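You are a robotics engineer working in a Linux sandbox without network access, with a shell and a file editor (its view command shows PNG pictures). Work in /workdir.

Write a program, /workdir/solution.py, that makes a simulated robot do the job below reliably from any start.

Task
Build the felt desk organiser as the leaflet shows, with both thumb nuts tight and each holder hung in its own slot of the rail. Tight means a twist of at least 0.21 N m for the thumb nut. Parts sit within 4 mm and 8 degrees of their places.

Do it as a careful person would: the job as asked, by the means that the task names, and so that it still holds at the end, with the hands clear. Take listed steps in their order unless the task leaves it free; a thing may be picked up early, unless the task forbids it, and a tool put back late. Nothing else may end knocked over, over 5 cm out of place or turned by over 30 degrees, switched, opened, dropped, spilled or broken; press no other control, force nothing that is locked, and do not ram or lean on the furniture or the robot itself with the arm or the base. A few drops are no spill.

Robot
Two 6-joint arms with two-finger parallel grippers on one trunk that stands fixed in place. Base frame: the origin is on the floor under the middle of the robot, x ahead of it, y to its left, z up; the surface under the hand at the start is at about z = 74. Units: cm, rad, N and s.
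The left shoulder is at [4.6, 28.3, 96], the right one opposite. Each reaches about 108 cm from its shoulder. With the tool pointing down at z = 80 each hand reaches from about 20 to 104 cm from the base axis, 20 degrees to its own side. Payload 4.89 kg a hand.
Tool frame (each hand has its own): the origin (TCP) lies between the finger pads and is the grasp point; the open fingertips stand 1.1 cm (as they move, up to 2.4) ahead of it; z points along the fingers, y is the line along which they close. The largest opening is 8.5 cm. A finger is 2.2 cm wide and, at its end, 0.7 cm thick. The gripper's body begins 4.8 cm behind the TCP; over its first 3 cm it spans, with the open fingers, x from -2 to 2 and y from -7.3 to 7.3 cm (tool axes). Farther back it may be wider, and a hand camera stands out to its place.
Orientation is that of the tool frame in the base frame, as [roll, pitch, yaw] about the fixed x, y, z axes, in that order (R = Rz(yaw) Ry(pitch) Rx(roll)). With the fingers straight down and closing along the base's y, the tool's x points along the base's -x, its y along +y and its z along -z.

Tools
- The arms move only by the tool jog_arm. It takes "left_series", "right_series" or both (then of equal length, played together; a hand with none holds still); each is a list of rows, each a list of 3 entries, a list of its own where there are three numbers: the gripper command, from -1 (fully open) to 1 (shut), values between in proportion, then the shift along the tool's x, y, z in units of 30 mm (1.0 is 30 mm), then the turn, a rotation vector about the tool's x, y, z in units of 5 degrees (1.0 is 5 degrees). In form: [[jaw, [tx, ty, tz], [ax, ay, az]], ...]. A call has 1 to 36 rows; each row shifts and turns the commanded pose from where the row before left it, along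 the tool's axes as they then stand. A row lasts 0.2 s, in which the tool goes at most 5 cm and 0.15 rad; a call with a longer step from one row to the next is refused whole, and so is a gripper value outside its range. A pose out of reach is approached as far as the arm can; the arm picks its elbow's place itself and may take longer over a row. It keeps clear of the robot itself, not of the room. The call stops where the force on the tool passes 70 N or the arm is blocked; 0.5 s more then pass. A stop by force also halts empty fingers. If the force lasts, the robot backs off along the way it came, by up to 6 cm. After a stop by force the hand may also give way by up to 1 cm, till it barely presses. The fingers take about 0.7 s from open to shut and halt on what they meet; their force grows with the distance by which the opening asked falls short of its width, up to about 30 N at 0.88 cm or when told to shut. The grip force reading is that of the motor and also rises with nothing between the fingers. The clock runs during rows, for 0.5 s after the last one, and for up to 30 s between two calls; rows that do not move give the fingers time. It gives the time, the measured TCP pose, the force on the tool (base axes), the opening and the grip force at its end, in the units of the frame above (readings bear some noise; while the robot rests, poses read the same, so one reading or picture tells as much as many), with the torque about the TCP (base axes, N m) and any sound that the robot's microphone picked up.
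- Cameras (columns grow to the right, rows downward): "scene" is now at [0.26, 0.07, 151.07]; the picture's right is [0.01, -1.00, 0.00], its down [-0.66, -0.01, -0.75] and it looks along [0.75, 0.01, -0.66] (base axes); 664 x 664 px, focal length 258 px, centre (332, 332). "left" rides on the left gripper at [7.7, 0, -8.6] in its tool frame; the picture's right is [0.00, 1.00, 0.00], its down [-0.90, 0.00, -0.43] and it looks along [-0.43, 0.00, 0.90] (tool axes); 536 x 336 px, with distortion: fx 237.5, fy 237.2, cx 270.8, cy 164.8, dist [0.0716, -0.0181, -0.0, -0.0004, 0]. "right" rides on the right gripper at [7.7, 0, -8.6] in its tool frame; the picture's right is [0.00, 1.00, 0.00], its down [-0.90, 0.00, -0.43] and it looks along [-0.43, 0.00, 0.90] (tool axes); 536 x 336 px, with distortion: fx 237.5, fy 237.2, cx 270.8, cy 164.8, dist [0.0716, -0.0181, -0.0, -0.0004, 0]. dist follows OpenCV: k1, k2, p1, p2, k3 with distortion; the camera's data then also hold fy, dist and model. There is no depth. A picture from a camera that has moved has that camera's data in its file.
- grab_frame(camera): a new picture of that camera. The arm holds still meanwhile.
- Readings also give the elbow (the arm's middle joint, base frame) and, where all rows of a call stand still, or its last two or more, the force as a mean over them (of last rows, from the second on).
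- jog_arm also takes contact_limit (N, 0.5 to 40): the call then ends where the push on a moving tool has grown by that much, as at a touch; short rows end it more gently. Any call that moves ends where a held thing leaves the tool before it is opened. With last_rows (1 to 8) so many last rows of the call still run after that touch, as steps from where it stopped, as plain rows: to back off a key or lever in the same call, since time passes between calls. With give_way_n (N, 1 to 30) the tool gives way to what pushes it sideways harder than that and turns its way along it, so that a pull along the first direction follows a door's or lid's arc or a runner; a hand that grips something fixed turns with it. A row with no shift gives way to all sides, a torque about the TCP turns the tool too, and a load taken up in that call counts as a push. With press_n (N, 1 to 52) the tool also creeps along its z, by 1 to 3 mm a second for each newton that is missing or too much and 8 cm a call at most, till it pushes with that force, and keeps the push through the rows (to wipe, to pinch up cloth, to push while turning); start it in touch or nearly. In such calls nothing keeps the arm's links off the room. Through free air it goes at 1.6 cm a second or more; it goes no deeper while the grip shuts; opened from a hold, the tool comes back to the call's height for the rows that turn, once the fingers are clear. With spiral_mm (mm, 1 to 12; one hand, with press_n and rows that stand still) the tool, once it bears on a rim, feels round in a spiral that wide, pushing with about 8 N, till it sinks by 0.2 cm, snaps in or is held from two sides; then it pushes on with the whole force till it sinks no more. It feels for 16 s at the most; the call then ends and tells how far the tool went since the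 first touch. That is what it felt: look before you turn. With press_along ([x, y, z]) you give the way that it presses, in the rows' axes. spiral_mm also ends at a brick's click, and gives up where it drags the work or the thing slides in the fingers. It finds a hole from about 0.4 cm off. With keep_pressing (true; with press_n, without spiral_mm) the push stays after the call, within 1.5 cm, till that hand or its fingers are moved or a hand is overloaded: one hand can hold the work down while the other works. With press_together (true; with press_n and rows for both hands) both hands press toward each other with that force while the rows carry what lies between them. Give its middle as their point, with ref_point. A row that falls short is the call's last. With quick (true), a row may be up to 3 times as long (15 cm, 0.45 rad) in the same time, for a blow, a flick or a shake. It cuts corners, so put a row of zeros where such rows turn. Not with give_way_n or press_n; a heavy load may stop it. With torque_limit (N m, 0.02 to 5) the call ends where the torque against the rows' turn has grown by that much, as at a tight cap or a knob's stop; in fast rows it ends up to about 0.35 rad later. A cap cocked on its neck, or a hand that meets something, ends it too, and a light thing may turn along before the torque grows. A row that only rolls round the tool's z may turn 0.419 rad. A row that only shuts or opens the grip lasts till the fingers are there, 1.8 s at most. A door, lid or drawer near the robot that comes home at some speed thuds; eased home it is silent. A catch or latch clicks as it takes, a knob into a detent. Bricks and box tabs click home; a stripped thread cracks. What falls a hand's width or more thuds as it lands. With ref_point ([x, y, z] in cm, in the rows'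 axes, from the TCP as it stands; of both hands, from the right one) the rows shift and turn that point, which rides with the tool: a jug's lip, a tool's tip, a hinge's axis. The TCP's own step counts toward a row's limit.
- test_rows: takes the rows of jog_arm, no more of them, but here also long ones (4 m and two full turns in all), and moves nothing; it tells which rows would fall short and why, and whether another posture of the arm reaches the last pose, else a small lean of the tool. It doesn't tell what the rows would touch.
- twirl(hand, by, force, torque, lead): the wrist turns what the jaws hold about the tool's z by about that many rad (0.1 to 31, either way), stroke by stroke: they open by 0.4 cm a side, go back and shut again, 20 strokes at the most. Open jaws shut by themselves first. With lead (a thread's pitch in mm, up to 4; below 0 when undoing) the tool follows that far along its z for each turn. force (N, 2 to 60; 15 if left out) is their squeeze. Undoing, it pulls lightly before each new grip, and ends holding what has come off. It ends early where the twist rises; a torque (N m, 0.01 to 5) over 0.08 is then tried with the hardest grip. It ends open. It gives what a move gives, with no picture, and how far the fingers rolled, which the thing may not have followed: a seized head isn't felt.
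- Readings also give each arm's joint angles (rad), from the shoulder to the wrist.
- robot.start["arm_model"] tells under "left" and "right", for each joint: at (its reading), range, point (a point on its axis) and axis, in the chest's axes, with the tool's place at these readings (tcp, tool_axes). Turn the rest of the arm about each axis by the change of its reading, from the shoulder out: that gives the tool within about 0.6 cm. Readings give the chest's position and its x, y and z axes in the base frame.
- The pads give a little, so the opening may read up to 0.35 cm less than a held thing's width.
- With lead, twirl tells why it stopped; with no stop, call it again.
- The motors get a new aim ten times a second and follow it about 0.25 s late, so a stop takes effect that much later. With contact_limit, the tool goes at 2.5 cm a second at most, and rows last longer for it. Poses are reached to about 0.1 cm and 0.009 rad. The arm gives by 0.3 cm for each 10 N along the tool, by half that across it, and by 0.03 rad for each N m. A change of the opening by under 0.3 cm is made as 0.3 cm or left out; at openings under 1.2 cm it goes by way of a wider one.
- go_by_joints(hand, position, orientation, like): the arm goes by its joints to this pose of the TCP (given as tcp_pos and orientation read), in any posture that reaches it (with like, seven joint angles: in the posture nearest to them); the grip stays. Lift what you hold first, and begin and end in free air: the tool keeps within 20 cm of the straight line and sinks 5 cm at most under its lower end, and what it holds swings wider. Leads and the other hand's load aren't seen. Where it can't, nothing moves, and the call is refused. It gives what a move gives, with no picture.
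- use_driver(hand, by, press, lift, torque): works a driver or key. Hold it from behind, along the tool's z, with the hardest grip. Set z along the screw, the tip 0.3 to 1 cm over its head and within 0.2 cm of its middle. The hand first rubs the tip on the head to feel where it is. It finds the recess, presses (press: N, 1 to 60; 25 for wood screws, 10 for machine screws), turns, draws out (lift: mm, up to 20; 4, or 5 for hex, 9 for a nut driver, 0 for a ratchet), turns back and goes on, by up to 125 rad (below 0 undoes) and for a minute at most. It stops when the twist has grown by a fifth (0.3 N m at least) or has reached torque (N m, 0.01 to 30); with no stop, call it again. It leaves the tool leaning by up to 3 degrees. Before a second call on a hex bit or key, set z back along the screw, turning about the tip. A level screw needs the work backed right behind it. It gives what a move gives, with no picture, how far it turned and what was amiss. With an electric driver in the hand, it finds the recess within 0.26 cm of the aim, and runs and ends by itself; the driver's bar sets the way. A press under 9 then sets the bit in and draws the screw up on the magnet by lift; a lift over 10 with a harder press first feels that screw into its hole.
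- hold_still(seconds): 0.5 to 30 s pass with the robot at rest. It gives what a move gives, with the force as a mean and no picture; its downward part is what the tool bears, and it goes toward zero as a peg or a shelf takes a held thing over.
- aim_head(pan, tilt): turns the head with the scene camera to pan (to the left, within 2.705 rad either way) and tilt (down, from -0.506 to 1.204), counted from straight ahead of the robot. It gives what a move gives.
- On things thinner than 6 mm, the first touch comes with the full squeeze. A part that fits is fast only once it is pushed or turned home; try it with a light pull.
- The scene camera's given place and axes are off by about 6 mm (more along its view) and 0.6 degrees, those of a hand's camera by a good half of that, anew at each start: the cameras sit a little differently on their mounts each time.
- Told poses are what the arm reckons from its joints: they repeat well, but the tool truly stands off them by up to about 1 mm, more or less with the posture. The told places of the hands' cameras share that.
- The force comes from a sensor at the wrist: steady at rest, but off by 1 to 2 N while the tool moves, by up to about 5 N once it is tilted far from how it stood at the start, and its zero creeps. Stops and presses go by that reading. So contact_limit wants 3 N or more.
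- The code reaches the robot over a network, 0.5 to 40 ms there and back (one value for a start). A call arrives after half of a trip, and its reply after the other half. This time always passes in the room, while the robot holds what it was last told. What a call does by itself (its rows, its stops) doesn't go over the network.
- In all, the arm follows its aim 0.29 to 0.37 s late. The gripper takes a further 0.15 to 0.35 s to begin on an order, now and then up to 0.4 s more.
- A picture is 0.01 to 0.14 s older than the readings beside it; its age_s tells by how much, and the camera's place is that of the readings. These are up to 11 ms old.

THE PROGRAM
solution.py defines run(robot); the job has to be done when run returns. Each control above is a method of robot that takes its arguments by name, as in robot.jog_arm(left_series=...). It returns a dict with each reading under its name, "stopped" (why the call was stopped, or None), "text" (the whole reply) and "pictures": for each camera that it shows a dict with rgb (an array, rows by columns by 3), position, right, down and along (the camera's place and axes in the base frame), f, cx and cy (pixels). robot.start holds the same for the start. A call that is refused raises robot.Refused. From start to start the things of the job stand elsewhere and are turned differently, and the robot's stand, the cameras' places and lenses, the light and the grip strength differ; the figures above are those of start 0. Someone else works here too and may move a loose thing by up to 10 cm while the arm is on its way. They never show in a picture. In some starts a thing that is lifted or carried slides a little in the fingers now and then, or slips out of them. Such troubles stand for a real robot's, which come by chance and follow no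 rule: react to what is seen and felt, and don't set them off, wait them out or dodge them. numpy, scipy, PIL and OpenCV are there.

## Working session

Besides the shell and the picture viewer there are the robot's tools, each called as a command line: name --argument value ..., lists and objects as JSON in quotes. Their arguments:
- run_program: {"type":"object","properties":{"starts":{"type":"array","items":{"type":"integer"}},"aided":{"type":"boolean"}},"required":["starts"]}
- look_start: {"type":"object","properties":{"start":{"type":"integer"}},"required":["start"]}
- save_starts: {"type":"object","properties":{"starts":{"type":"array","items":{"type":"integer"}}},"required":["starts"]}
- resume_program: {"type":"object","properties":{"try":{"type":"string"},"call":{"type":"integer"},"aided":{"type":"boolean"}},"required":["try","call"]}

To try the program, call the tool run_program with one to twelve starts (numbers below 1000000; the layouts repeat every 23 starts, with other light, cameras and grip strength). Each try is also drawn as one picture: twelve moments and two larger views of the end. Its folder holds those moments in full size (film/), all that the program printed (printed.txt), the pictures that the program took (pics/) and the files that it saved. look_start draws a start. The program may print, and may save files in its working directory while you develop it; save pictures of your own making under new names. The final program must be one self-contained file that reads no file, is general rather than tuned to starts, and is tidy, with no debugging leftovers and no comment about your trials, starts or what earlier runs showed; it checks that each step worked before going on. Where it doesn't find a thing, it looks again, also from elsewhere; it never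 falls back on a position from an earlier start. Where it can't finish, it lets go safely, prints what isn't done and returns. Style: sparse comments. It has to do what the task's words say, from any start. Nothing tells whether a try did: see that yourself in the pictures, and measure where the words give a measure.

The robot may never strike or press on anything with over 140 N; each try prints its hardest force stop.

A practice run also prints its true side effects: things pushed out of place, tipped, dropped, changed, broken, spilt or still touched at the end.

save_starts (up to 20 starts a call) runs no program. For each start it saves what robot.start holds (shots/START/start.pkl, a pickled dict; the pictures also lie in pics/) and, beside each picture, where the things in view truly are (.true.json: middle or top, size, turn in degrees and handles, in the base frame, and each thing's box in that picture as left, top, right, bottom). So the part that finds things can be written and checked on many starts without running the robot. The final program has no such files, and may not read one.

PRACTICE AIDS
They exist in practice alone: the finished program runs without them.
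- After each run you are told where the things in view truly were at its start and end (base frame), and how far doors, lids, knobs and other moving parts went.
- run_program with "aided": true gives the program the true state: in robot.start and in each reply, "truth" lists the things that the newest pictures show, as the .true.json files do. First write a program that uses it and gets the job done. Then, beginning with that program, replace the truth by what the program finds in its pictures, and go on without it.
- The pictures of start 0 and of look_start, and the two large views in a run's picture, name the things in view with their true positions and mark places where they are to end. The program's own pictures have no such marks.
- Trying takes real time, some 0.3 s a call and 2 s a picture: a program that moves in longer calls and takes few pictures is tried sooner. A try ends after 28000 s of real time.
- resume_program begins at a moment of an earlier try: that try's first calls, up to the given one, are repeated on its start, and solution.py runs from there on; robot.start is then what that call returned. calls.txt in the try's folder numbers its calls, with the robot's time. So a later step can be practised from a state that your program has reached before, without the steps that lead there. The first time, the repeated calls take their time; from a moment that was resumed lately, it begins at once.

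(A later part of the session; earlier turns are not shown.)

```bash
cd /workdir; cat dev/src/c_*
```

```text
# Seeing

HUES = {"red": (2, 14), "orange": (-50, 15), "yellow": (-87, 11), "green": (-147, 14), "teal": (174, 6),
        "blue": (155, 7)}
GREYS = {"dark": (0.0, -0.25), "white": (0.1, 0.35), "metal": (-0.4, -0.1)}
CELL, CORNER, CELLS = 0.5, np.array([54.0, -72.0, TABLE + 0.1]), np.array([132, 268, 40])
RESTING = np.array([1.0, 1.0, 0.001, 1e-4, 1e-4, 0.2])
FREE = np.array([1.0, 1.0, 1.0, 0.2, 0.2, 0.2])
SHAKE = np.array([0.05, 0.05, 0.05, 0.001, 0.001, 0.001])
SURE = 0.55
MOUNT = np.array([0.3, 0.3, 0.4, 0.007, 0.007, 0.007])


def ramp(value, zero, one):
    return np.clip((value - zero) / (one - zero), 0, 1)


def sample(image, u, v, how=cv2.INTER_LINEAR):
    return cv2.remap(image, np.float32(u), np.float32(v), how)


class Camera:
    """What has been learnt about a hand camera: its error of mounting and the colour it gives the table."""

    def __init__(self):
        self.error = np.zeros(6)
        self.wood = np.array([110.0, 95.0, 80.0])


class Shot:
    def __init__(self, picture, camera, arms):
        u, _, vt = np.linalg.svd(np.array([picture[k] for k in ("right", "down", "along")], float).T)
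        self.told = pose(picture["position"], u @ vt)
        self.camera, self.arms, self.shake = camera, arms, np.zeros(6)
        self.image = np.float32(picture["rgb"])
        self.focal = np.float32([picture["f"], picture.get("fy", picture["f"])])
        self.centre = np.float32([picture["cx"], picture["cy"]])
        self.lens = [float(k) for k in picture.get("dist", [0] * 5)]
        self.size = np.array(self.image.shape[1::-1])
        self.cache = {}
        self.settle()
        table = np.c_[np.mgrid[64:102:1.5, -56:30:1.5].reshape(2, -1).T, np.full(26 * 58, TABLE)]
        uv, ok = self.project(table)
        ok &= ~arms.hide(table, self.eye)
        seen = self.image[uv[ok, 1].astype(int), uv[ok, 0].astype(int)] + 4
        tone = np.log(seen[:, 0] / seen[:, 2])
        seen = seen[abs(tone - np.log(camera.wood[0] / camera.wood[2])) < 0.22]
        if len(seen) > 60:
            light = np.percentile(seen[:, 1], 55)
            camera.wood = light * np.median(seen / seen[:, 1:2], 0)
        self.wood = camera.wood

    def settle(self):
        error = self.camera.error + self.shake
        T = self.told @ pose(error[:3], rot(error[3:]))
        self.R, self.eye = T[:3, :3], T[:3, 3]

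    def project(self, points, border=2):
        c = (points - self.eye.astype(points.dtype)) @ self.R.astype(points.dtype)
        depth = np.maximum(c[..., 2], 0.5)
        x, y = c[..., 0] / depth, c[..., 1] / depth
        r = np.minimum(x * x + y * y, 2.5)
        k1, k2, p1, p2, k3 = self.lens
        g = 1 + r * (k1 + r * (k2 + r * k3))
        u = (x * g + 2 * p1 * x * y + p2 * (r + 2 * x * x)) * self.focal[0] + self.centre[0]
        v = (y * g + p1 * (r + 2 * y * y) + 2 * p2 * x * y) * self.focal[1] + self.centre[1]
        ok = (depth > 3) & (u > border) & (v > border) & (u < self.size[0] - border) & (v < self.size[1] - border)
        return np.stack([u, v], -1), ok

    def tint(self, colour):
        """For each pixel, how well it goes with a colour."""
        if colour not in self.cache:
            level = np.log((cv2.GaussianBlur(self.image, (0, 0), 0.7) + 4) / np.float32(self.wood))
            a, b, light = level[..., 0] - level[..., 1], level[..., 2] - level[..., 1], level.mean(2)
            if colour in HUES:
                hue, width = HUES[colour]
                off = abs((np.degrees(np.arctan2(b, a)) - hue + 180) % 360 - 180)
                fit = ramp(off, width + 6, width) * ramp(np.hypot(a, b), 0.28, 0.48)
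            elif colour in GREYS:
                fit = ramp(np.hypot(a + 0.15, b - 0.18), 0.16, 0.09) * ramp(light, *GREYS[colour])
            else:
                fit = ramp(np.hypot(a, b), 0.13, 0.07)
            self.cache[colour] = np.float32(fit)
        return self.cache[colour]

    def rays(self):
        uv = np.mgrid[1.5:self.size[1]:4, 1.5:self.size[0]:4][::-1].transpose(1, 2, 0)
        flat = (uv - self.centre) / self.focal
        flat /= 1 + self.lens[0] * 0.7 * dot(flat, flat)[..., None]
        return unit(np.dstack([flat, np.ones(flat.shape[:2])])) @ self.R.T

    def unblocked(self):
        """For each pixel, whether it looks past the robot's arms."""
        if "unblocked" not in self.cache:
            rays = self.rays()
            clear = ~self.arms.hide(self.eye + 45 * rays.reshape(-1, 3), self.eye, 0.05)
            self.cache["unblocked"] = cv2.resize(np.float32(clear).reshape(rays.shape[:2]), tuple(self.size))
        return self.cache["unblocked"]

    def unexplained(self, table, known):
        """For each pixel, whether it looks at the table's top rather than past it or at a known solid."""
        rays = self.rays()
        cell = (self.eye + rays * (TABLE - self.eye[2]) / np.minimum(rays[..., 2:], -0.01) - CORNER) / CELL
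        mask = cv2.resize(sample(np.float32(table), cell[..., 1], cell[..., 0]), tuple(self.size))
        for uv in self.project(known.corners())[0]:
            cv2.fillConvexPoly(mask, cv2.convexHull(np.int32(uv.round().clip(-9999, 9999))), 0.0)
        return mask

    def match(self, edges, colour, own, others, span):
        """Looks across each visible edge sample for the edge in the picture."""
        tangent = edges[:, 3:6]
        across = np.cross(tangent, unit(edges[:, :3] - self.eye))
        points = edges[:, :3] + edges[:, 6:] * unit(across)
        uv, ok = self.project(points, 6)
        ok &= dot(across, across) > 0.08
        for solids, grow in ((own, -0.04), (others, 0.08), (self.arms, 0.08)):
            if ok.any():
                ok[ok] = ~solids.hide(points[ok], self.eye, grow)
        if ok.sum() < 4:
            return None
        points, uv = points[ok], uv[ok]
        slope = (self.project(points[:, None] + 0.01 * EYE)[0] - uv[:, None]) / 0.01
        along = unit((tangent[ok][:, None] @ slope)[:, 0])
        normal = along[:, ::-1] * (-1, 1)
        steps = np.arange(-span - 1, span + 1.01, 0.5)
        at = uv[:, None] + steps[:, None] * normal[:, None]
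        profile = sum(sample(self.image, *(at + k * along[:, None]).transpose(2, 0, 1), cv2.INTER_CUBIC)
                      for k in (-1.4, 0, 1.4)) / 3
        change = profile[:, 2:] - profile[:, :-2]
        change = np.sqrt(dot(change, change) * 100 / (profile[:, 1:-1].mean(2).clip(0) + 15))
        a, b, c, steps = change[:, :-2], change[:, 1:-1], change[:, 2:], steps[2:-2]
        power = b
        if colour in HUES:
            near, far = (sample(self.tint(colour), *(at[:, 2:-2] + k * normal[:, None]).transpose(2, 0, 1))
                         for k in (-2, 2))
            power = b * (0.2 + 0.6 * np.maximum(near, far) + 1.2 * abs(near - far))
        merit = np.where((b >= a) & (b > c) & (power > 4), np.sqrt(power) * np.exp(-0.5 * (steps / (0.6 * span)) ** 2), 0)
        best = np.arange(len(uv)), merit.argmax(1)
        offset = steps[best[1]] + 0.25 * (a - c)[best] / np.minimum((a - 2 * b + c)[best], -1e-6)
        strength = np.where(merit[best] > 0, power[best], 0)
        return points, (slope @ normal[..., None])[..., 0], np.where(strength > 0, offset, 0), strength, uv, normal


def trust(uv, normal):
    """Weights for edge samples: their errors go together, and edges that run side by side get mixed up."""
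    across, along = ((uv @ way.T - dot(uv, way)).T for way in (normal, normal[:, ::-1] * (-1, 1)))
    mixed = (abs(normal @ normal.T) > 0.98) & (abs(along) < 6) & (abs(across) > 0.35) & (abs(across) < 2.6)
    weights = np.where(mixed.any(1), 0.12, 1.0)
    return weights * min(1, 50 / weights.sum())


def adjust(things, doubts, shots, others, spans, shake=False, calibrate=False, careful=False):
    """Fits the poses of things to the edges in the shots, and if asked the cameras' poses with them."""
    cameras = list({id(s.camera): s.camera for s in shots}.values()) if calibrate else []
    shaken = shots if shake else []
    doubts = list(doubts) + [SHAKE] * len(shaken) + [MOUNT] * len(cameras)
    stiff = block_diag(*(np.diag(d ** -2.0) if d.ndim == 1 else inv(d) for d in doubts))
    moved = np.zeros((len(things), 6))
    for span in spans:
        rows, offsets, weights = [np.zeros((0, len(stiff)))], [[]], [[]]
        for i, thing in enumerate(things):
            edges, own, rest = thing.edges(), thing.solids(), others + solids_of(things[:i] + things[i + 1:])
            for j, shot in enumerate(shots):
                found = shot.match(edges, thing.shape.colour, own, rest, span)
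                if found is None:
                    continue
                points, slope, offset, strength, uv, normal = found
                row = np.zeros((len(points), len(stiff) // 6, 6))
                row[:, i] = np.c_[slope, np.cross(points - thing.centre(), slope)]
                view = -np.c_[slope @ shot.R, np.cross(points - shot.eye, slope) @ shot.R]
                if shake:
                    row[:, len(things) + j] = view
                if calibrate:
                    row[:, len(things) + len(shaken) + cameras.index(shot.camera)] = view
                rows.append(row.reshape(len(points), -1))
                offsets.append(offset)
                weights.append(np.minimum(strength / 25, 1) * (trust(uv, normal) if careful else 1))
        J, offset, weight = np.vstack(rows), np.concatenate(offsets), np.concatenate(weights)
        so_far = np.concatenate([moved.ravel()] + [s.shake for s in shaken] + [c.error for c in cameras])
        step = np.zeros(len(stiff))
        for loose in (0.6, 0.3, 0.25, 0.25):
            w = weight / (1 + ((offset - J @ step) / (loose * span)) ** 2)
            step = np.linalg.solve(J.T @ (J * w[:, None]) + stiff, J.T @ (w * offset) - stiff @ so_far)
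        steps = iter(step.reshape(-1, 6))
        moved += step[:moved.size].reshape(-1, 6)
        for thing in things:
            thing.move(nudged(thing.T, next(steps), thing.centre()))
        for shot in shaken:
            shot.shake = shot.shake + next(steps)
        for camera in cameras:
            camera.error = camera.error + next(steps)
        for shot in shaken or shots * calibrate:
            shot.settle()


def support(thing, shots, others):
    """The share of the visible edge samples that the shots bear out, and how many are visible."""
    edges, own = thing.edges(), thing.solids()
    found = [f for f in (shot.match(edges, thing.shape.colour, own, others, 1.5) for shot in shots) if f]
    marks = np.concatenate([[]] + [np.exp(-(f[2] / 0.9) ** 2) * ramp(f[3], 3, 11) for f in found])
    return marks.sum() / (len(marks) + 5), len(marks)


def skin(shape, R, count=90):
    """Points that show the shape's colour when it is turned by R, and points just beside it that do not."""
    rng, solids = np.random.default_rng(1), shape.solids
    half = solids.size[:, :3] + 0.75 * solids.size[:, 3:]
    faces = half.prod(1)[:, None] / half
    area = (faces * (1 if shape.colour in HUES else abs(R[2]) + 1e-4)).ravel()
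    box, axis = np.divmod(rng.choice(len(area), 12 * count, p=area / area.sum()), 3)
    spot = rng.uniform(-1, 1, (len(box), 3))
    spot[np.arange(len(box)), axis] = rng.choice((-1, 1), len(box)) if shape.colour in HUES else np.sign(R[2, axis])
    points = solids.T[box, :3, 3] + spot * np.maximum(half[box] - 0.1, 0)
    beside = points + np.c_[unit(rng.normal(size=(len(box), 2))) * 1.3, np.zeros(len(box))] @ R
    level, level_beside = points @ R[:2].T, beside @ R[:2].T
    clear = norm(level_beside[:, None] - level[:400], axis=2).min(1) > 0.8
    return points[:count], np.resize(beside[clear], (count // 2, 3))


def colour_match(thing, shots, others):
    points = carry(thing.T, skin(thing.shape, thing.T[:3, :3])[0])
    marks = [[]]
    for shot in shots:
        uv, ok = shot.project(points)
        ok &= ~(others + shot.arms).hide(points, shot.eye, 0.1)
        marks.append(shot.tint(thing.shape.colour)[uv[ok, 1].round().astype(int), uv[ok, 0].round().astype(int)])
    marks = np.concatenate(marks)
    return marks.sum() / (len(marks) + 1)


def colour_covered(thing, shots):
    """How much of the colour around the thing lies within its outline."""
    inside, total = 0.0, 1.0
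    for shot in shots:
        uv, ok = shot.project(thing.solids().corners())
        if ok.any():
            low = np.maximum(uv.min((0, 1)) - 7, 0).astype(int)
            high = np.minimum(uv.max((0, 1)) + 8, shot.size).astype(int)
            tint = shot.tint(thing.shape.colour)[low[1]:high[1], low[0]:high[0]] > 0.7
            outline = np.zeros(tint.shape, np.uint8)
            for corners in np.int32(((uv - low) * 16).clip(-99999, 99999)):
                cv2.fillConvexPoly(outline, cv2.convexHull(corners), 1, shift=4)
            inside, total = inside + (tint * outline).sum(), total + tint.sum()
    return inside / total


class Space:
    """A grid over the table that tells how far the shots agree on a colour at each place."""

    def __init__(self, shots, table=None):
        self.shots = shots
        self.points = np.float32(np.indices(CELLS).reshape(3, -1).T * CELL + CORNER)
        self.maps = [shot.project(self.points)[0].reshape(CELLS[0], -1, 2) for shot in shots]
        self.seen = self.gather(shot.unblocked() for shot in shots) + 0.4
        self.table = self.table_top() if table is None else table

    def gather(self, images):
        return sum(cv2.remap(image, uv, None, cv2.INTER_LINEAR) for image, uv in zip(images, self.maps)).ravel()

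    def ground(self, colour):
        return (self.gather(s.tint(colour) * s.unblocked() for s in self.shots) / self.seen).reshape(CELLS)[..., 0]

    def table_top(self):
        wood = cv2.morphologyEx(np.uint8(self.ground("wood") > 0.6), cv2.MORPH_OPEN, np.ones((3, 3)))
        _, labels, stats, _ = cv2.connectedComponentsWithStats(wood)
        wood = np.uint8(labels == 1 + stats[1:, cv2.CC_STAT_AREA].argmax())
        box = cv2.boxPoints(cv2.minAreaRect(cv2.findNonZero(wood)))
        return cv2.fillConvexPoly(0 * wood, np.int32(box.round()), 1)

    def leaflets(self):
        """The poses of the leaflets, each from the long line where its foot meets the table."""
        white, found = cv2.morphologyEx(self.ground("metal"), cv2.MORPH_CLOSE, np.ones((3, 3))), []
        x, y = np.mgrid[-50:51, -50:51] * CELL
        yaws, responses = np.radians(np.arange(-36, 37, 2)), []
        for yaw in yaws:
            behind, along = x * np.cos(yaw) + y * np.sin(yaw), abs(y * np.cos(yaw) - x * np.sin(yaw))
            kernel = 2.0 * ((behind > 0) & (behind < 4) & (along < 21)) - ((abs(behind) < 4) & (along < 24))
            responses.append(cv2.filter2D(white, -1, np.float32(kernel), borderType=cv2.BORDER_REPLICATE))
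        responses = np.array(responses) * self.table * (CORNER[0] + CELL * np.arange(CELLS[0]) > 90)[:, None]
        while responses.max() > 220:
            turn, *cell = np.unravel_index(responses.argmax(), responses.shape)
            foot = np.r_[CORNER[:2] + CELL * np.array(cell), TABLE]
            found.append(pose(foot, rot((yaws[turn] - np.pi / 2) * Z) @ about(X, -27)))
            responses[..., max(0, cell[1] - 76):cell[1] + 76] = 0
        return found

    def agreement(self, colour, things):
        alike = solids_of(t for t in things if t.shape is LEAFLET or colour in GREYS and t.shape.colour in GREYS)
        share = self.gather(s.tint(colour) * s.unblocked() * (0.5 + 0.5 * s.unexplained(self.table, alike))
                            for s in self.shots) / self.seen
        cells = np.flatnonzero(share > 0.2)
        share[cells[solids_of(things).contain(self.points[cells])]] = 0.2
        return (share.reshape(CELLS) ** 2 * self.table[..., None]).ravel()

    def propose(self, shape, things, count, leaning=False):
        """Likely poses of a shape, found by letting many guesses climb the colour's agreement."""
        share = self.agreement(shape.colour, things)
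        if share.max() < 0.1:
            return []
        cells = np.flatnonzero(share > 0.3 * share.max())
        crowd = cv2.blur(np.float32(share.reshape(CELLS) ** 2).sum(2), (15, 15)).ravel()
        chance = share[cells] ** 2 / np.sqrt(crowd[cells // CELLS[2]] + 0.02)
        rests = shape.rests
        if leaning:
            rests = pose(R=Rotation.random(60, random_state=RNG).as_matrix())
            rests[:30, :3, :3] = rot(RNG.normal(size=(30, 3)) * 0.25) @ RNG.choice(shape.rests, 30)[:, :3, :3]
        skins = np.float32([np.vstack(skin(shape, T[:3, :3], 60)) for T in rests])
        weights = np.r_[np.full(60, 1 / 60), np.full(30, -0.8 / 30)]
        strides = np.array([CELLS[1] * CELLS[2], CELLS[2], 1])

        def score(T, kind):
            index = ((carry(np.float32(T), skins[kind]) - np.float32(CORNER)) / CELL + 0.5).astype(int)
            return share[np.clip(index, 0, CELLS - 1) @ strides] @ weights

        def grounded(T, raised):
            low = shape.solids.at(T).lowest() - TABLE
            T[:, 2, 3] += np.clip(low, 0, np.where(raised, 19 if leaning else 2.2, 0)) - low
            return T

        n = 12000
        kind, raised = RNG.integers(len(rests), size=n), RNG.random(n) < (0.7 if leaning else 0.35)
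        T = pose(R=about(Z, RNG.uniform(0, 360, n))) @ rests[kind]
        anchor = carry(T, skins[kind, RNG.integers(60, size=n)][:, None])[:, 0]
        T[:, :3, 3] += self.points[RNG.choice(cells, n, p=chance / chance.sum())] - anchor
        T = grounded(T, raised)
        value = score(T, kind)
        swing = np.array([1, 1, 0.6, leaning / shape.radius, leaning / shape.radius, 1 / shape.radius])
        for keep, rounds, size in ((900, 14, 1.2), (300, 20, 0.7), (160, 30, 0.3)):
            region = place(T, shape.middle)[:, :2] // 12 @ (1, 50)
            crowding = ranks(2 * kind + raised, value) + 2 * ranks(region, value)
            chosen = np.argsort(crowding * 0.4 / keep - value)[:keep]
            T, kind, raised, value = T[chosen], kind[chosen], raised[chosen], value[chosen]
            for _ in range(rounds):
                step = RNG.normal(size=(keep, 6)) * swing * size * (RNG.random((keep, 6)) < 0.6)
                step[:, :2] += T[:, :2, 0] * RNG.normal(size=(keep, 1)) * size * shape.radius / 12
                trial = grounded(nudged(T, step, place(T, shape.middle)), raised)
                trial_value = score(trial, kind)
                better = trial_value > value
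                T[better], value[better] = trial[better], trial_value[better]
        found, values = [], []
        for i in np.argsort(-value):
            if value[i] > 0.3 * value.max() and is_new(shape, T[i], found, 1.0, 25):
                values.append(value[i] - 0.04 * sum(apart(T[i], U, shape.middle)[0] < 6 for U in found))
                found.append(T[i])
        return [found[i] for i in np.argsort(values)[::-1][:count]]


def ranks(groups, value):
    """Each value's place within its group, from the top."""
    order = np.lexsort((-value, groups))
    rank = np.empty(len(order))
    rank[order] = np.arange(len(order)) - np.searchsorted(groups[order], groups[order])
    return rank


def is_new(shape, T, known, distance, angle):
    if not known:
        return True
    off, turn = apart((T @ shape.twins)[:, None], np.array(known), shape.middle)
    return not ((off < distance) & (turn < angle)).any()


def levelled(shape, T):
    """The nearest pose in which the shape lies level, and how many degrees that is away."""
    ups = (shape.twins[:, None, :3, :3] @ shape.rests[:, 2, :3, None]).reshape(-1, 3)
    up = T[:3, :3] @ ups[np.argmax(ups @ T[2, :3])]
    angle = np.arccos(min(up[2], 1))
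    return nudged(T, np.r_[0, 0, 0, unit(np.cross(up, Z)) * angle], place(T, shape.middle)), np.degrees(angle)


def at_height(shape, T, height):
    return pose((TABLE + height - shape.solids.at(T).lowest()) * Z) @ T


def doubt_of(thing):
    """How freely a fit may move the thing: if it lies level it stays level, and on the table it stays there."""
    T, angle = levelled(thing.shape, thing.T)
    if angle > 0.7:
        return FREE
    raised = thing.lowest() > TABLE + 0.25
    thing.move(T if raised else at_height(thing.shape, T, 0))
    return RESTING + [0, 0, 0.5 * raised, 0, 0, 0]


def merit(thing, shots, others):
    if others.contain(carry(thing.T, thing.shape.filling)).mean() > 0.3 or thing.lowest() < TABLE - 0.5:
        return 0.0
    share, count = support(thing, shots, others)
    value = share * count / (count + 15) * (0.4 + 0.6 * ramp(colour_match(thing, shots, others), 0.1, 0.7))
    if thing.shape.colour in HUES:
        value *= 0.5 + 0.5 * colour_covered(thing, shots) ** 4
    return value


def best_shots(thing, shots, count=6):
    """The shots that show most of the thing from nearest."""
    points = carry(thing.T, thing.shape.edges[::8, :3])

    def worth(shot):
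        uv, ok = shot.project(points)
        return shot.unblocked()[uv[ok, 1].astype(int), uv[ok, 0].astype(int)].sum() / norm(shot.eye - thing.centre())

    return shots if len(shots) <= count else sorted(shots, key=worth)[-count:]


def best_fit(shape, guesses, shots, others, doubt=None, spans=(5, 3, 2)):
    """Each guess fitted to the edges, as (merit, pose) with the best first."""
    results = []
    for T in guesses:
        trial = Thing("", shape, T)
        useful = best_shots(trial, shots)
        adjust([trial], [doubt_of(trial) if doubt is None else doubt], useful, others, spans)
        results.append((merit(trial, useful, others), trial.T))
    return sorted(results, key=lambda r: -r[0])


def lookalikes(shape, T):
    """The poses that fill nearly the same space as T."""
    extent = np.ptp(shape.corners, axis=0)
    turns = [R for R in Rotation.create_group("O").as_matrix().round()
             if abs(abs(R) @ extent - extent).max() < 1.45]
    found = [T]
    for other in T @ shape.turned(turns):
        if is_new(shape, other, found, 9, 20):
            found.append(other)
    return found + [T @ pose(X * d) for d in (-1.4, -0.7, 0.7, 1.4) if shape.radius > 12]


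def jiggled(shape, T, size, leaning=False):
    swing = np.array([1, 1, leaning, leaning / shape.radius, leaning / shape.radius, 1 / max(shape.radius, 3)])
    return nudged(T, RNG.normal(size=6) * swing * size, place(T, shape.middle))


def polish(shape, guesses, shots, others, leaning=False):
    """The best of the guesses and of its lookalikes, with its merit."""
    doubt = FREE if leaning else None
    results = best_fit(shape, guesses, shots, others, doubt)
    for attempt in range(4):
        best = results[0][1]
        guesses = lookalikes(shape, best)
        if not leaning:
            height = shape.solids.at(best).lowest() - TABLE
            level = [T for T, angle in (levelled(shape, T) for T in guesses) if angle < 30]
            guesses = [at_height(shape, T, h) for T in level for h in ((0, height) if height > 0.25 else (0,))]
            guesses += [pose(d * Z) @ best for d in (-0.5, 0.5, 1) if height + d > 0.3]
        if attempt:
            guesses = [jiggled(shape, T, 0.3, leaning) for T in guesses * (1 + 8 // len(guesses))]
        results = sorted(results + best_fit(shape, guesses, shots, others, doubt), key=lambda r: -r[0])
        if results[0][0] > SURE and not is_new(shape, results[0][1], [best], 0.25, 5):
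            break
    on_table = [r for r in results if shape.solids.at(r[1]).lowest() < TABLE + 0.25 and r[0] > 0.95 * results[0][0]]
    return (on_table or results)[0]


def search(shape, space, things, leaning=False):
    """The best pose for a shape anywhere in the space, among other things, with its merit."""
    guesses = space.propose(shape, things, 14, leaning)
    return polish(shape, guesses, space.shots, solids_of(things), leaning) if guesses else (0.0, None)
```

```bash
cd /workdir; cat dev/src/d_*
```

```text
# Moving

CAMERA = pose((7.69, 0, -8.62), np.array([[0, 1, 0], [-0.9028, 0, -0.4301], [-0.4301, 0, 0.9028]]).T)
TOP = Solids.boxes([(40, 140, -150, 150, TABLE - 10, TABLE)])
LINKS = np.array([[0, 0, 6, 4.2], [0, 0, 6, 4.2], [0, 0, 7, 4.4], [0, 0, 19.6, 5.2]])
REACH = 80.6


class Trouble(Exception):
    """A step did not work; it may be tried again."""


class NoWay(Trouble):
    """There is no clear path or no grasp."""


class Lost(Trouble):
    """A part is not where it was believed to be."""

    def __init__(self, part, how):
        super().__init__(f"the {part.name} {how}")
        part.lost = True


class Arm:
    def __init__(self, name):
        self.name, self.side = name, 1 if name == "left" else -1
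        self.shoulder = np.array([6.0, 42.0 * self.side, 96.0])
        self.home = pose((50, 42 * self.side, 110), DOWN)
        self.camera, self.width, self.asked = Camera(), 8.5, 8.5
        self.T = self.aim = self.part = self.hold = self.span = None

    def joints(self, T):
        """The arm's plane (radial, normal), the middle wrist axis, and the wrist's root from the shoulder."""
        wrist = T[..., :3, 3] - 24.22 * T[..., :3, 2] - self.shoulder
        span = np.maximum(np.hypot(wrist[..., 0], wrist[..., 1]), 13.4)
        heading = np.arctan2(wrist[..., 1], wrist[..., 0]) + self.side * np.arcsin(13.36 / span)
        radial = np.stack([np.cos(heading), np.sin(heading), 0 * heading], -1)
        normal = np.cross(Z, radial)
        axis = np.cross(T[..., :3, 2], normal)
        return radial, normal, axis, wrist - 9.98 * unit(axis)

    def posture(self, T):
        """How far the arm is stretched, the roll of its last joint, and whether it can take the pose."""
        radial, _, axis, root = self.joints(T)
        stretch = np.hypot(dot(root, radial), root[..., 2])
        roll = np.arctan2(dot(T[..., :3, 1], axis), -dot(T[..., :3, 0], axis))
        return stretch, roll, (stretch < REACH) & (dot(root, radial) > 15) & (abs(roll) < 2.97) & (dot(axis, axis) > 0.1)

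    def links(self, T):
        radial, normal, axis, root = self.joints(T)
        axis, out = unit(axis), dot(root, radial)
        stretch = np.clip(np.hypot(out, root[..., 2]), 5, 81.6)
        rise = np.arctan2(root[..., 2], out) + np.arccos((42.5 ** 2 + stretch ** 2 - 39.2 ** 2) / (85 * stretch))
        elbow = 42.5 * (np.cos(rise)[..., None] * radial + np.sin(rise)[..., None] * Z) - 0.7 * self.side * normal
        end = root + 12.66 * self.side * normal
        parts = [(T[..., :3, 3] - 20 * T[..., :3, 2] - self.shoulder, T[..., :3, 2], axis),
                 (root + 4 * axis, axis, normal), (root + 7 * self.side * normal, normal, axis),
                 ((end + elbow) / 2, unit(end - elbow), normal)]
        return Solids(np.stack([pose(self.shoulder + p, np.stack([x, np.cross(z, x), z], -1))
                                for p, z, x in parts], -3), LINKS)

    def solids(self, T=None, loaded=True):
        T = self.T if T is None else T
        solids = self.links(T) + hand_solids(self.width).at(T)
        return solids + self.part.shape.solids.at(T @ self.hold) if self.part and loaded else solids

    def is_home(self):
        return apart(self.T, self.home)[0] < 3

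    def can_follow(self, path):
        _, roll, ok = self.posture(path)
        return ok[1:].all() and abs(np.diff(roll)).max() < 1

    def swing(self, A, B, long_way, bulge):
        """A path from A to B that turns about the vertical and keeps within reach."""
        x, y, z, w = Rotation.from_matrix(B[:3, :3] @ A[:3, :3].T).as_quat()
        yaw = (2 * np.arctan2(z, w) + np.pi) % (2 * np.pi) - np.pi
        yaw -= long_way * np.sign(yaw) * 2 * np.pi
        lean = rotvec(rot(-yaw * Z) @ B[:3, :3] @ A[:3, :3].T)
        t = np.linspace(0, 1, 4 + int((apart(A, B)[0] + 2 * norm(bulge)) / 1.6 + 12 * (abs(yaw) + norm(lean))))[:, None]
        path = pose(A[:3, 3] * (1 - t) + B[:3, 3] * t + np.sin(np.pi * t) * bulge,
                    rot(t * yaw * Z) @ rot(t * lean) @ A[:3, :3])
        path[1:-1] = self.pulled_in(path[1:-1], max(REACH - 1.5, *self.posture(np.array([A, B]))[0]))
        return path

    def pulled_in(self, T, limit=REACH - 0.7):
        for _ in range(3):
            T = pose(-self.joints(T)[0] * np.maximum(self.posture(T)[0] - limit, 0)[..., None]) @ T
        return T

    def routes(self, goal, obstacles):
        """Clear paths to the goal, the shorter first, as their legs: up, across and down."""
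        start_gap, goal_gap = self.solids(np.array([self.T, goal])).gap(obstacles)
        rises, known = (0, 3, 6, 10, 15, 21, 28), {}

        def upright(T, rise, gap):
            if (id(T), rise) not in known:
                path = straight(T, self.pulled_in(pose(rise * Z) @ T) if rise else T)
                clear = self.can_follow(path) and self.solids(path).gap(obstacles).min() > min(gap - 0.12, 0.8)
                known[id(T), rise] = path if clear or not rise else None
            return known[id(T), rise]

        bulges = np.array([(0, 0, 0), (-10, 0, 0), (-20, 0, 0), (-12, 14, 0), (-12, -14, 0), (-32, 0, 0)])
        choices = sorted(product(rises, rises, (0, 1), bulges),
                         key=lambda c: c[0] + c[1] + 25 * c[2] + 1.2 * norm(c[3]))
        detours = [(*RNG.choice(rises[:6], 2), RNG.random() < 0.2, RNG.normal((0, 0, 3), (12, 12, 4))) for _ in range(900)]
        for margin, (first, last, long_way, bulge) in [*product((1.8, 0.7), choices), *product((0.7,), detours)]:
            up, down = upright(self.T, first, start_gap), upright(goal, last, goal_gap)
            if up is None or down is None:
                continue
            path = self.swing(up[-1], down[-1], long_way, bulge)
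            if not self.can_follow(path) or self.solids(path[::5]).gap(obstacles).min() < min(start_gap, goal_gap, 0.5):
                continue
            steps = np.arange(len(path))
            needed = np.minimum(margin, np.minimum(start_gap - 0.05 + 0.3 * steps + first,
                                                   goal_gap - 0.05 + 0.3 * steps[::-1] + last))
            if (self.solids(path).gap(obstacles) > needed).all():
                yield [leg for leg, needed in ((up, first), (path, True), (down[::-1], last)) if needed]

    def rows(self, poses):
        steps = inv(poses[:-1]) @ poses[1:]
        return [[1 - self.asked / 4.25, (T[:3, 3] / 3).tolist(), (np.degrees(rotvec(T)) / 5).tolist()] for T in steps]


def timed(start, legs, pace):
    """A pose for each row along the legs, each leg eased at both ends; pace is in cm a row."""
    poses = [start[None]]
    for leg in legs:
        leg = np.concatenate([poses[-1][-1:], leg[1:]])
        distance, angle = apart(leg[:-1], leg[1:])
        done = np.r_[0, np.cumsum(np.maximum(distance / pace, angle / min(7.5, 2.5 * pace)) + 1e-6)]
        t = np.linspace(0, 1, int(1.4 * done[-1]) + 2)[1:]
        at = np.interp((t - 0.4 * np.sin(2 * np.pi * t) / (2 * np.pi)) * done[-1], done, np.arange(len(leg)))
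        i = np.minimum(at.astype(int), len(leg) - 2)
        poses.append(between(leg[i], leg[i + 1], at - i))
    return np.concatenate(poses)


class Workbench:
    """The robot and what it believes about the things on the table."""

    def __init__(self, robot):
        self.robot = robot
        self.left, self.right = self.arms = Arm("left"), Arm("right")
        self.parts = {name: Thing(name, shape) for name, shape in SHAPES.items()}
        self.base = self.parts["base"]
        self.fixtures = []
        self.read(robot.start, True)

    def other(self, arm):
        return self.right if arm is self.left else self.left

    def things(self, *but):
        """Everything with a known pose; what is mounted counts as part of the base."""
        return [t for t in self.fixtures + list(self.parts.values())
                if not t.lost and t not in but and t not in self.base.mounted]

    def holder(self, part):
        return next((arm for arm in self.arms if arm.part is part), None)

    def obstacles(self, arm, *but):
        return TOP + solids_of(self.things(arm.part, *but)) + self.other(arm).solids(loaded=False)

    def read(self, reply, anew=False):
        """Takes in a reply. After a stop the robot aims at the pose that it has."""
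        for arm in self.arms:
            R = Rotation.from_euler("xyz", reply[arm.name + "_orientation"]).as_matrix()
            arm.T, arm.width = pose(reply[arm.name + "_tcp_pos"], R), reply[arm.name + "_opening"]
            if anew or reply["stopped"]:
                arm.aim = arm.T
            if arm.part:
                arm.part.T = arm.T @ arm.hold
        for arm in self.arms:
            if arm.part and arm.width < arm.asked + 0.07:
                part, arm.part = arm.part, None
                raise Lost(part, f"slipped out of the {arm.name} hand")
        return reply

    def jog(self, paths, **limits):
        """Moves one or both arms by the steps between poses, and tells why they were stopped."""
        for i in range(0, max(map(len, paths.values())) - 1, 36):
            pieces = {arm: path[i:i + 37] for arm, path in paths.items()}
            reply = self.robot.jog_arm(**{arm.name + "_series": arm.rows(p) for arm, p in pieces.items()}, **limits)
            for arm, piece in pieces.items():
                arm.aim = arm.aim @ inv(piece[0]) @ piece[-1]
            if self.read(reply)["stopped"]:
                return reply["stopped"]
            for arm in paths:
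                distance, angle = apart(arm.aim, arm.T)
                if distance > 1.5 or angle > 5:
                    orientation = Rotation.from_matrix(arm.T[:3, :3]).as_euler("xyz")
                    self.read(self.robot.go_by_joints(hand=arm.name, position=arm.T[:3, 3].tolist(),
                                                      orientation=orientation.tolist()), True)
                    return "it fell short"
        return None

    def glide(self, arm, goal, pace=1.5, **limits):
        return self.jog({arm: timed(arm.T, [straight(arm.T, goal)], pace)}, **limits)

    def jaws(self, arm, width):
        arm.asked = float(np.clip(width, 0, 8.5))
        self.jog({arm: np.array([arm.T, arm.T])})

    def find_way(self, arm, goal):
        """A path that is clear of the things and that the robot says it can follow, or None."""
        for legs in islice(arm.routes(goal, self.obstacles(arm)), 0, 40, 1):
            path = timed(arm.aim, legs, 3.2 if arm.part else 4.4)
            rows = arm.rows(path[np.linspace(0, len(path) - 1, min(len(path), 37)).astype(int)])
            if "fall short" not in self.robot.test_rows(**{arm.name + "_series": rows})["text"]:
                return path
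        return None

    def travel(self, arm, goal, insist=True):
        distance, angle = apart(arm.T, goal)
        if distance < 0.5 and angle < 1.5:
            return
        other, path = self.other(arm), self.find_way(arm, goal)
        for idle in (other, arm):
            if path is None and insist and not idle.part and goal is not arm.home and not idle.is_home():
                self.withdraw(idle)
                path = self.find_way(arm, goal)
        stopped = "it has no clear way" if path is None else self.jog({arm: path})
        if stopped:
            raise NoWay(f"the {arm.name} arm did not get there: {stopped}")

    def withdraw(self, arm):
        self.travel(arm, arm.home)
```

```bash
cd /workdir; cat dev/src/e_*
```

```text
# Looking

OVERVIEW = [(62, 5, 113, 10, 10), (80, 2, 113, 0, 12), (82, 28, 112, -15, 3), (86, 30, 112, -135, 4),
            (84, 36, 110, -85, 8), (62, 30, 113, -5, 8)]
UNSEEN = fixture_shape([(58, 135, -90, 70, TABLE, TABLE + 20)])
IN_FINGERS = np.array([0.4, 0.06, 0.4, 0.006, 0.04, 0.006])
SETTLED = np.array([0.3, 0.3, 0.03, 0.002, 0.002, 0.01])
PLAUSIBLE = 0.36


def insight(cameras, edge_sets, blockers):
    """How well each camera pose would tell where the edge sets are, relative to each other."""
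    doubt = np.zeros((len(cameras), 3, 3))
    for edges in edge_sets:
        edges = edges[::1 + len(edges) // 150]
        for i, T in enumerate(cameras):
            rays = edges[:, :3] - T[:3, 3]
            x, y, z = (rays @ T[:3, :3]).T
            ok = (z > 5) & (abs(x) < z) & (y > -0.62 * z) & (y < np.where(abs(x) < 0.2 * z, 0.4, 0.1) * z)
            if ok.any():
                ok[ok] = ~blockers.hide(edges[ok, :3], T[:3, 3])
            across = np.cross(edges[ok, 3:6], unit(rays[ok]))
            distance = norm(rays[ok], axis=1).mean() if ok.any() else 99
            doubt[i] += (EYE + 12 * inv(across.T @ across + 0.01 * EYE)) * distance ** 2
    way = unit(edge_sets[0][:, :3].mean(0) - cameras[:, :3, 3])
    return inv(doubt + 3e4 * way[:, :, None] * way[:, None])


class Lookout(Workbench):
    """Finds the things and keeps their poses up to date."""

    table = bare = None

    def shoot(self, arm):
        picture = self.robot.grab_frame(camera=arm.name)["pictures"][arm.name]
        return Shot(picture, arm.camera, hand_solids(arm.width)[:-1].at(arm.T) + self.other(arm).solids(loaded=False))

    def look_from(self, arm, tools):
        shots = []
        for T in tools:
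            if arm.asked < 8 and (arm.links(arm.T) + hand_solids(8.5).at(arm.T)).gap(self.obstacles(arm)) > 1:
                self.jaws(arm, 8.5)
            try:
                self.travel(arm, T)
            except NoWay:
                continue
            shots.append(self.shoot(arm))
        return shots

    def viewpoints(self, arm, edge_sets, count, distances=(19, 26), keep_out=Solids.boxes([])):
        """Tool poses from which the arm's camera best shows the edge sets."""
        target = edge_sets[0][:, :3].mean(0)
        heading, dip, distance, roll = np.array(list(product(range(0, 360, 20), (12, 28, 45, 62, 80), distances,
                                                             (0, 180)))).T
        R = about(Z, heading) @ about(Y, dip - 64.5) @ DOWN @ CAMERA[:3, :3] @ about(Z, roll)
        cameras = pose(target - R[:, :, 2] * distance[:, None], R @ about(X, -9))
        tools = cameras @ inv(CAMERA)
        stretch, roll, ok = arm.posture(tools)
        ok &= (stretch < REACH - 1) & (abs(roll) < 2.7) & (tools[:, 2, 2] < -0.3)
        ok[ok] = (arm.links(tools[ok]) + hand_solids(8.5).at(tools[ok])).gap(self.obstacles(arm) + keep_out) > 2.2
        cameras, tools, chosen = cameras[ok], tools[ok], []
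        gain = insight(cameras, edge_sets, solids_of(self.things()) + self.other(arm).solids(loaded=False))
        known, last = 1e-5 * EYE, arm.T
        for left in range(min(count, len(tools)), 0, -1):
            distance, angle = apart(tools, last)
            doubt = np.einsum("nii,i->n", inv(known + gain + 2e-4 * (left > 1) * EYE), (1, 1, 0.4))
            best = np.argmin(doubt * (1 + distance / 250 + angle / 500))
            known, last = known + gain[best], tools[best]
            gain[apart(tools, last)[0] < 6] = 0
            chosen.append(last)
        return chosen

    def close_ups(self, edges, count=2, distances=(19, 26)):
        """Shots of some edges by the free arm that is nearest to them, or else by the other."""
        shots = []
        for arm in sorted(self.arms, key=lambda a: norm(a.shoulder - edges[:, :3].mean(0))):
            if not arm.part and len(shots) < count:
                if not self.other(arm).part:
                    self.withdraw(self.other(arm))
                shots += self.look_from(arm, self.viewpoints(arm, [edges], count - len(shots), distances))
        return shots

    def overview(self):
        shots = []
        for arm in self.arms:
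            tools = []
            for x, y, z, heading, tilt in OVERVIEW:
                R = about(Z, heading * arm.side) @ about(Y, -tilt) @ DOWN
                tools.append(arm.pulled_in(pose((x, arm.side * (y + 4) - 4, z) - R @ CAMERA[:3, 3], R)))
            self.withdraw(self.other(arm))
            shots += self.look_from(arm, tools)
        return shots

    def others(self, *but):
        return solids_of(self.things(*but))

    def calibrate(self, shots):
        found = [part for part in self.parts.values() if not part.lost]
        adjust(found, [doubt_of(part) for part in found], shots, solids_of(self.fixtures), (5, 4, 3, 2, 2), True, True)

    def survey(self):
        """Finds every part, the fixtures and the bare places of the table."""
        self.fixtures = [Thing("unseen", UNSEEN, pose())]
        shots = self.overview()
        space = Space(shots)
        self.table = space.table
        self.fixtures = [Thing("leaflet", LEAFLET, T) for T in space.leaflets()]
        plain = [p for p in self.parts.values() if p is self.base or p.shape.colour in HUES]
        for group in (plain, [p for p in self.parts.values() if p not in plain]):
            for part in group:
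                value, part.T = search(part.shape, space, self.things())
                part.lost = value < 0.2
            self.calibrate(shots)
            for part in group:
                if not part.lost:
                    part.T = polish(part.shape, [part.T], shots, self.others(part))[1]
            self.calibrate(shots)
            space = Space(shots, self.table)
        for part in self.parts.values():
            part.shots = [] if part.lost else best_shots(part, shots)
            if part.lost or merit(part, part.shots, self.others(part)) < SURE and not self.confirm(part):
                self.locate(part, shots)
        self.note_fixtures(space)

    def note_fixtures(self, space):
        """Adds the holders that the posts and panels stand in, and whatever else is not bare table."""
        first, second, panel = (self.parts[name] for name in ("first post", "second post", "narrow panel"))
        if min(first.lowest(), second.lowest()) > TABLE + 1:
            a, b = first.T[:2, 3], second.T[:2, 3]
            T = pose((*(a + b) / 2, TABLE), rot(np.arctan2(*(b - a)[::-1]) * Z))
            self.fixtures.append(Thing("peg holder", PEG_HOLDER, T))
        if panel.lowest() > TABLE + 0.3:
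            T = pose((*panel.centre()[:2], TABLE), rot(np.arctan2(*panel.T[1::-1, 0]) * Z))
            self.fixtures.append(Thing("slotted holder", SLOTTED_HOLDER, T))
        known = np.zeros(self.table.shape, np.uint8)
        for corners in solids_of(self.things()).corners():
            cv2.fillConvexPoly(known, cv2.convexHull(np.int32((corners[:, 1::-1] - CORNER[1::-1]) / CELL + 0.5)), 1)
        seen = space.seen.reshape(CELLS)[..., 0] > 2
        odd = (space.ground("wood") < 0.2) & seen & ~np.bool_(cv2.dilate(known, np.ones((11, 11))))
        odd = cv2.morphologyEx(odd * cv2.erode(self.table, np.ones((7, 7))), cv2.MORPH_OPEN, np.ones((3, 3)))
        for outline in cv2.findContours(odd, cv2.RETR_EXTERNAL, cv2.CHAIN_APPROX_SIMPLE)[0]:
            middle, (a, b), angle = cv2.minAreaRect(np.float32(outline[..., ::-1] * CELL + CORNER[:2]))
            if middle[0] < 104:
                shape = fixture_shape([(-a / 2 - 0.3, a / 2 + 0.3, -b / 2 - 0.3, b / 2 + 0.3, 0, 2.5)])
                self.fixtures.append(Thing("stranger", shape, pose((*middle, TABLE), about(Z, angle))))
        self.bare = cv2.distanceTransform(np.uint8(self.table * seen), cv2.DIST_L2, 5) * CELL

    def room(self, points):
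        """How far points are from the table's edge."""
        cells = np.clip(((points[..., :2] - CORNER[:2]) / CELL).round().astype(int), 0, CELLS[:2] - 1)
        return self.bare[cells[..., 0], cells[..., 1]]

    def confirm(self, part, leaning=False):
        """Looks closely at where the part is thought to be, and tells whether it is there."""
        shots = self.close_ups(part.edges(), 2, (19, 26) if part.shape.radius < 10 else (24, 31))
        if not shots:
            return False
        part.shots = shots + part.shots
        part.T = polish(part.shape, [part.T], best_shots(part, part.shots, 4) + shots, self.others(part), leaning)[1]
        return merit(part, shots, self.others(part)) > 0.48

    def locate(self, part, shots=()):
        """Looks for a part around its last place, then over the whole table."""
        shots, tried = list(shots), []
        for wide in (False, True, True):
            part.lost = True
            if wide:
                shots += self.overview()
            elif not shots:
                around = ring(*part.centre()[:2], TABLE + 2, 9, 40)
                shots += self.close_ups(np.vstack([around, line(around[0, :3], around[0, :3] + 3 * Z)]), 4, (32,))
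            space = Space(shots, self.table)
            for leaning in (False, True):
                part.lost = True
                value, T = search(part.shape, space, self.things(), leaning)
                if value > PLAUSIBLE and is_new(part.shape, T, tried, 0.5, 8):
                    tried.append(T)
                    part.T, part.lost = T, False
                    part.shots = best_shots(part, shots)
                    if self.confirm(part, leaning):
                        return
        raise Lost(part, "was not found")

    def refit(self, part, shots, with_base=False, doubt=None):
        """Corrects the pose of a part that is about where it is believed to be; tells whether it was seen."""
        arm, others, shape = self.holder(part), self.others(part), part.shape
        spread = np.eye(6)
        if arm:
            R, doubt = arm.T[:3, :3], IN_FINGERS
            spread = block_diag(R, R)
            spread[:3, 3:] = np.cross(R.T, part.centre() - place(arm.T, 1.5 * Z)).T
        elif doubt is None:
            doubt = np.minimum(doubt_of(part), (0.15, 0.15, 0.06, *[0.1 / max(shape.radius, 5)] * 3))
        best = 0.0, part.T
        for looseness, count in ((1, 1), (3, 12)):
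            for i in range(count):
                trial = Thing("", shape, nudged(part.T, spread @ (doubt * RNG.normal(size=6) * (i > 0) * 2), part.centre()))
                adjust([trial], [spread @ np.diag((doubt * looseness) ** 2) @ spread.T], shots, others,
                       (7, 5, 3, 2, 2), careful=True)
                step = inv(spread) @ np.r_[trial.centre() - part.centre(), rotvec(trial.T @ inv(part.T))]
                value = support(trial, shots, others)[0] - 0.015 * norm(step / doubt)
                best = max(best, (value, trial.T), key=lambda option: option[0])
            if best[0] > (0.66 if len(shots) > 1 else 0.5):
                break
        self.seen = best[0]
        if best[0] < PLAUSIBLE:
            return False
        part.T = best[1]
        if with_base:
            adjust([part, self.base], [spread @ np.diag(doubt ** 2) @ spread.T, SETTLED], shots,
                   self.others(part, self.base), (4, 3, 2, 1.5, 1.5), shake=True, careful=True)
        if arm:
            arm.hold = inv(arm.T) @ part.T
        return True
```

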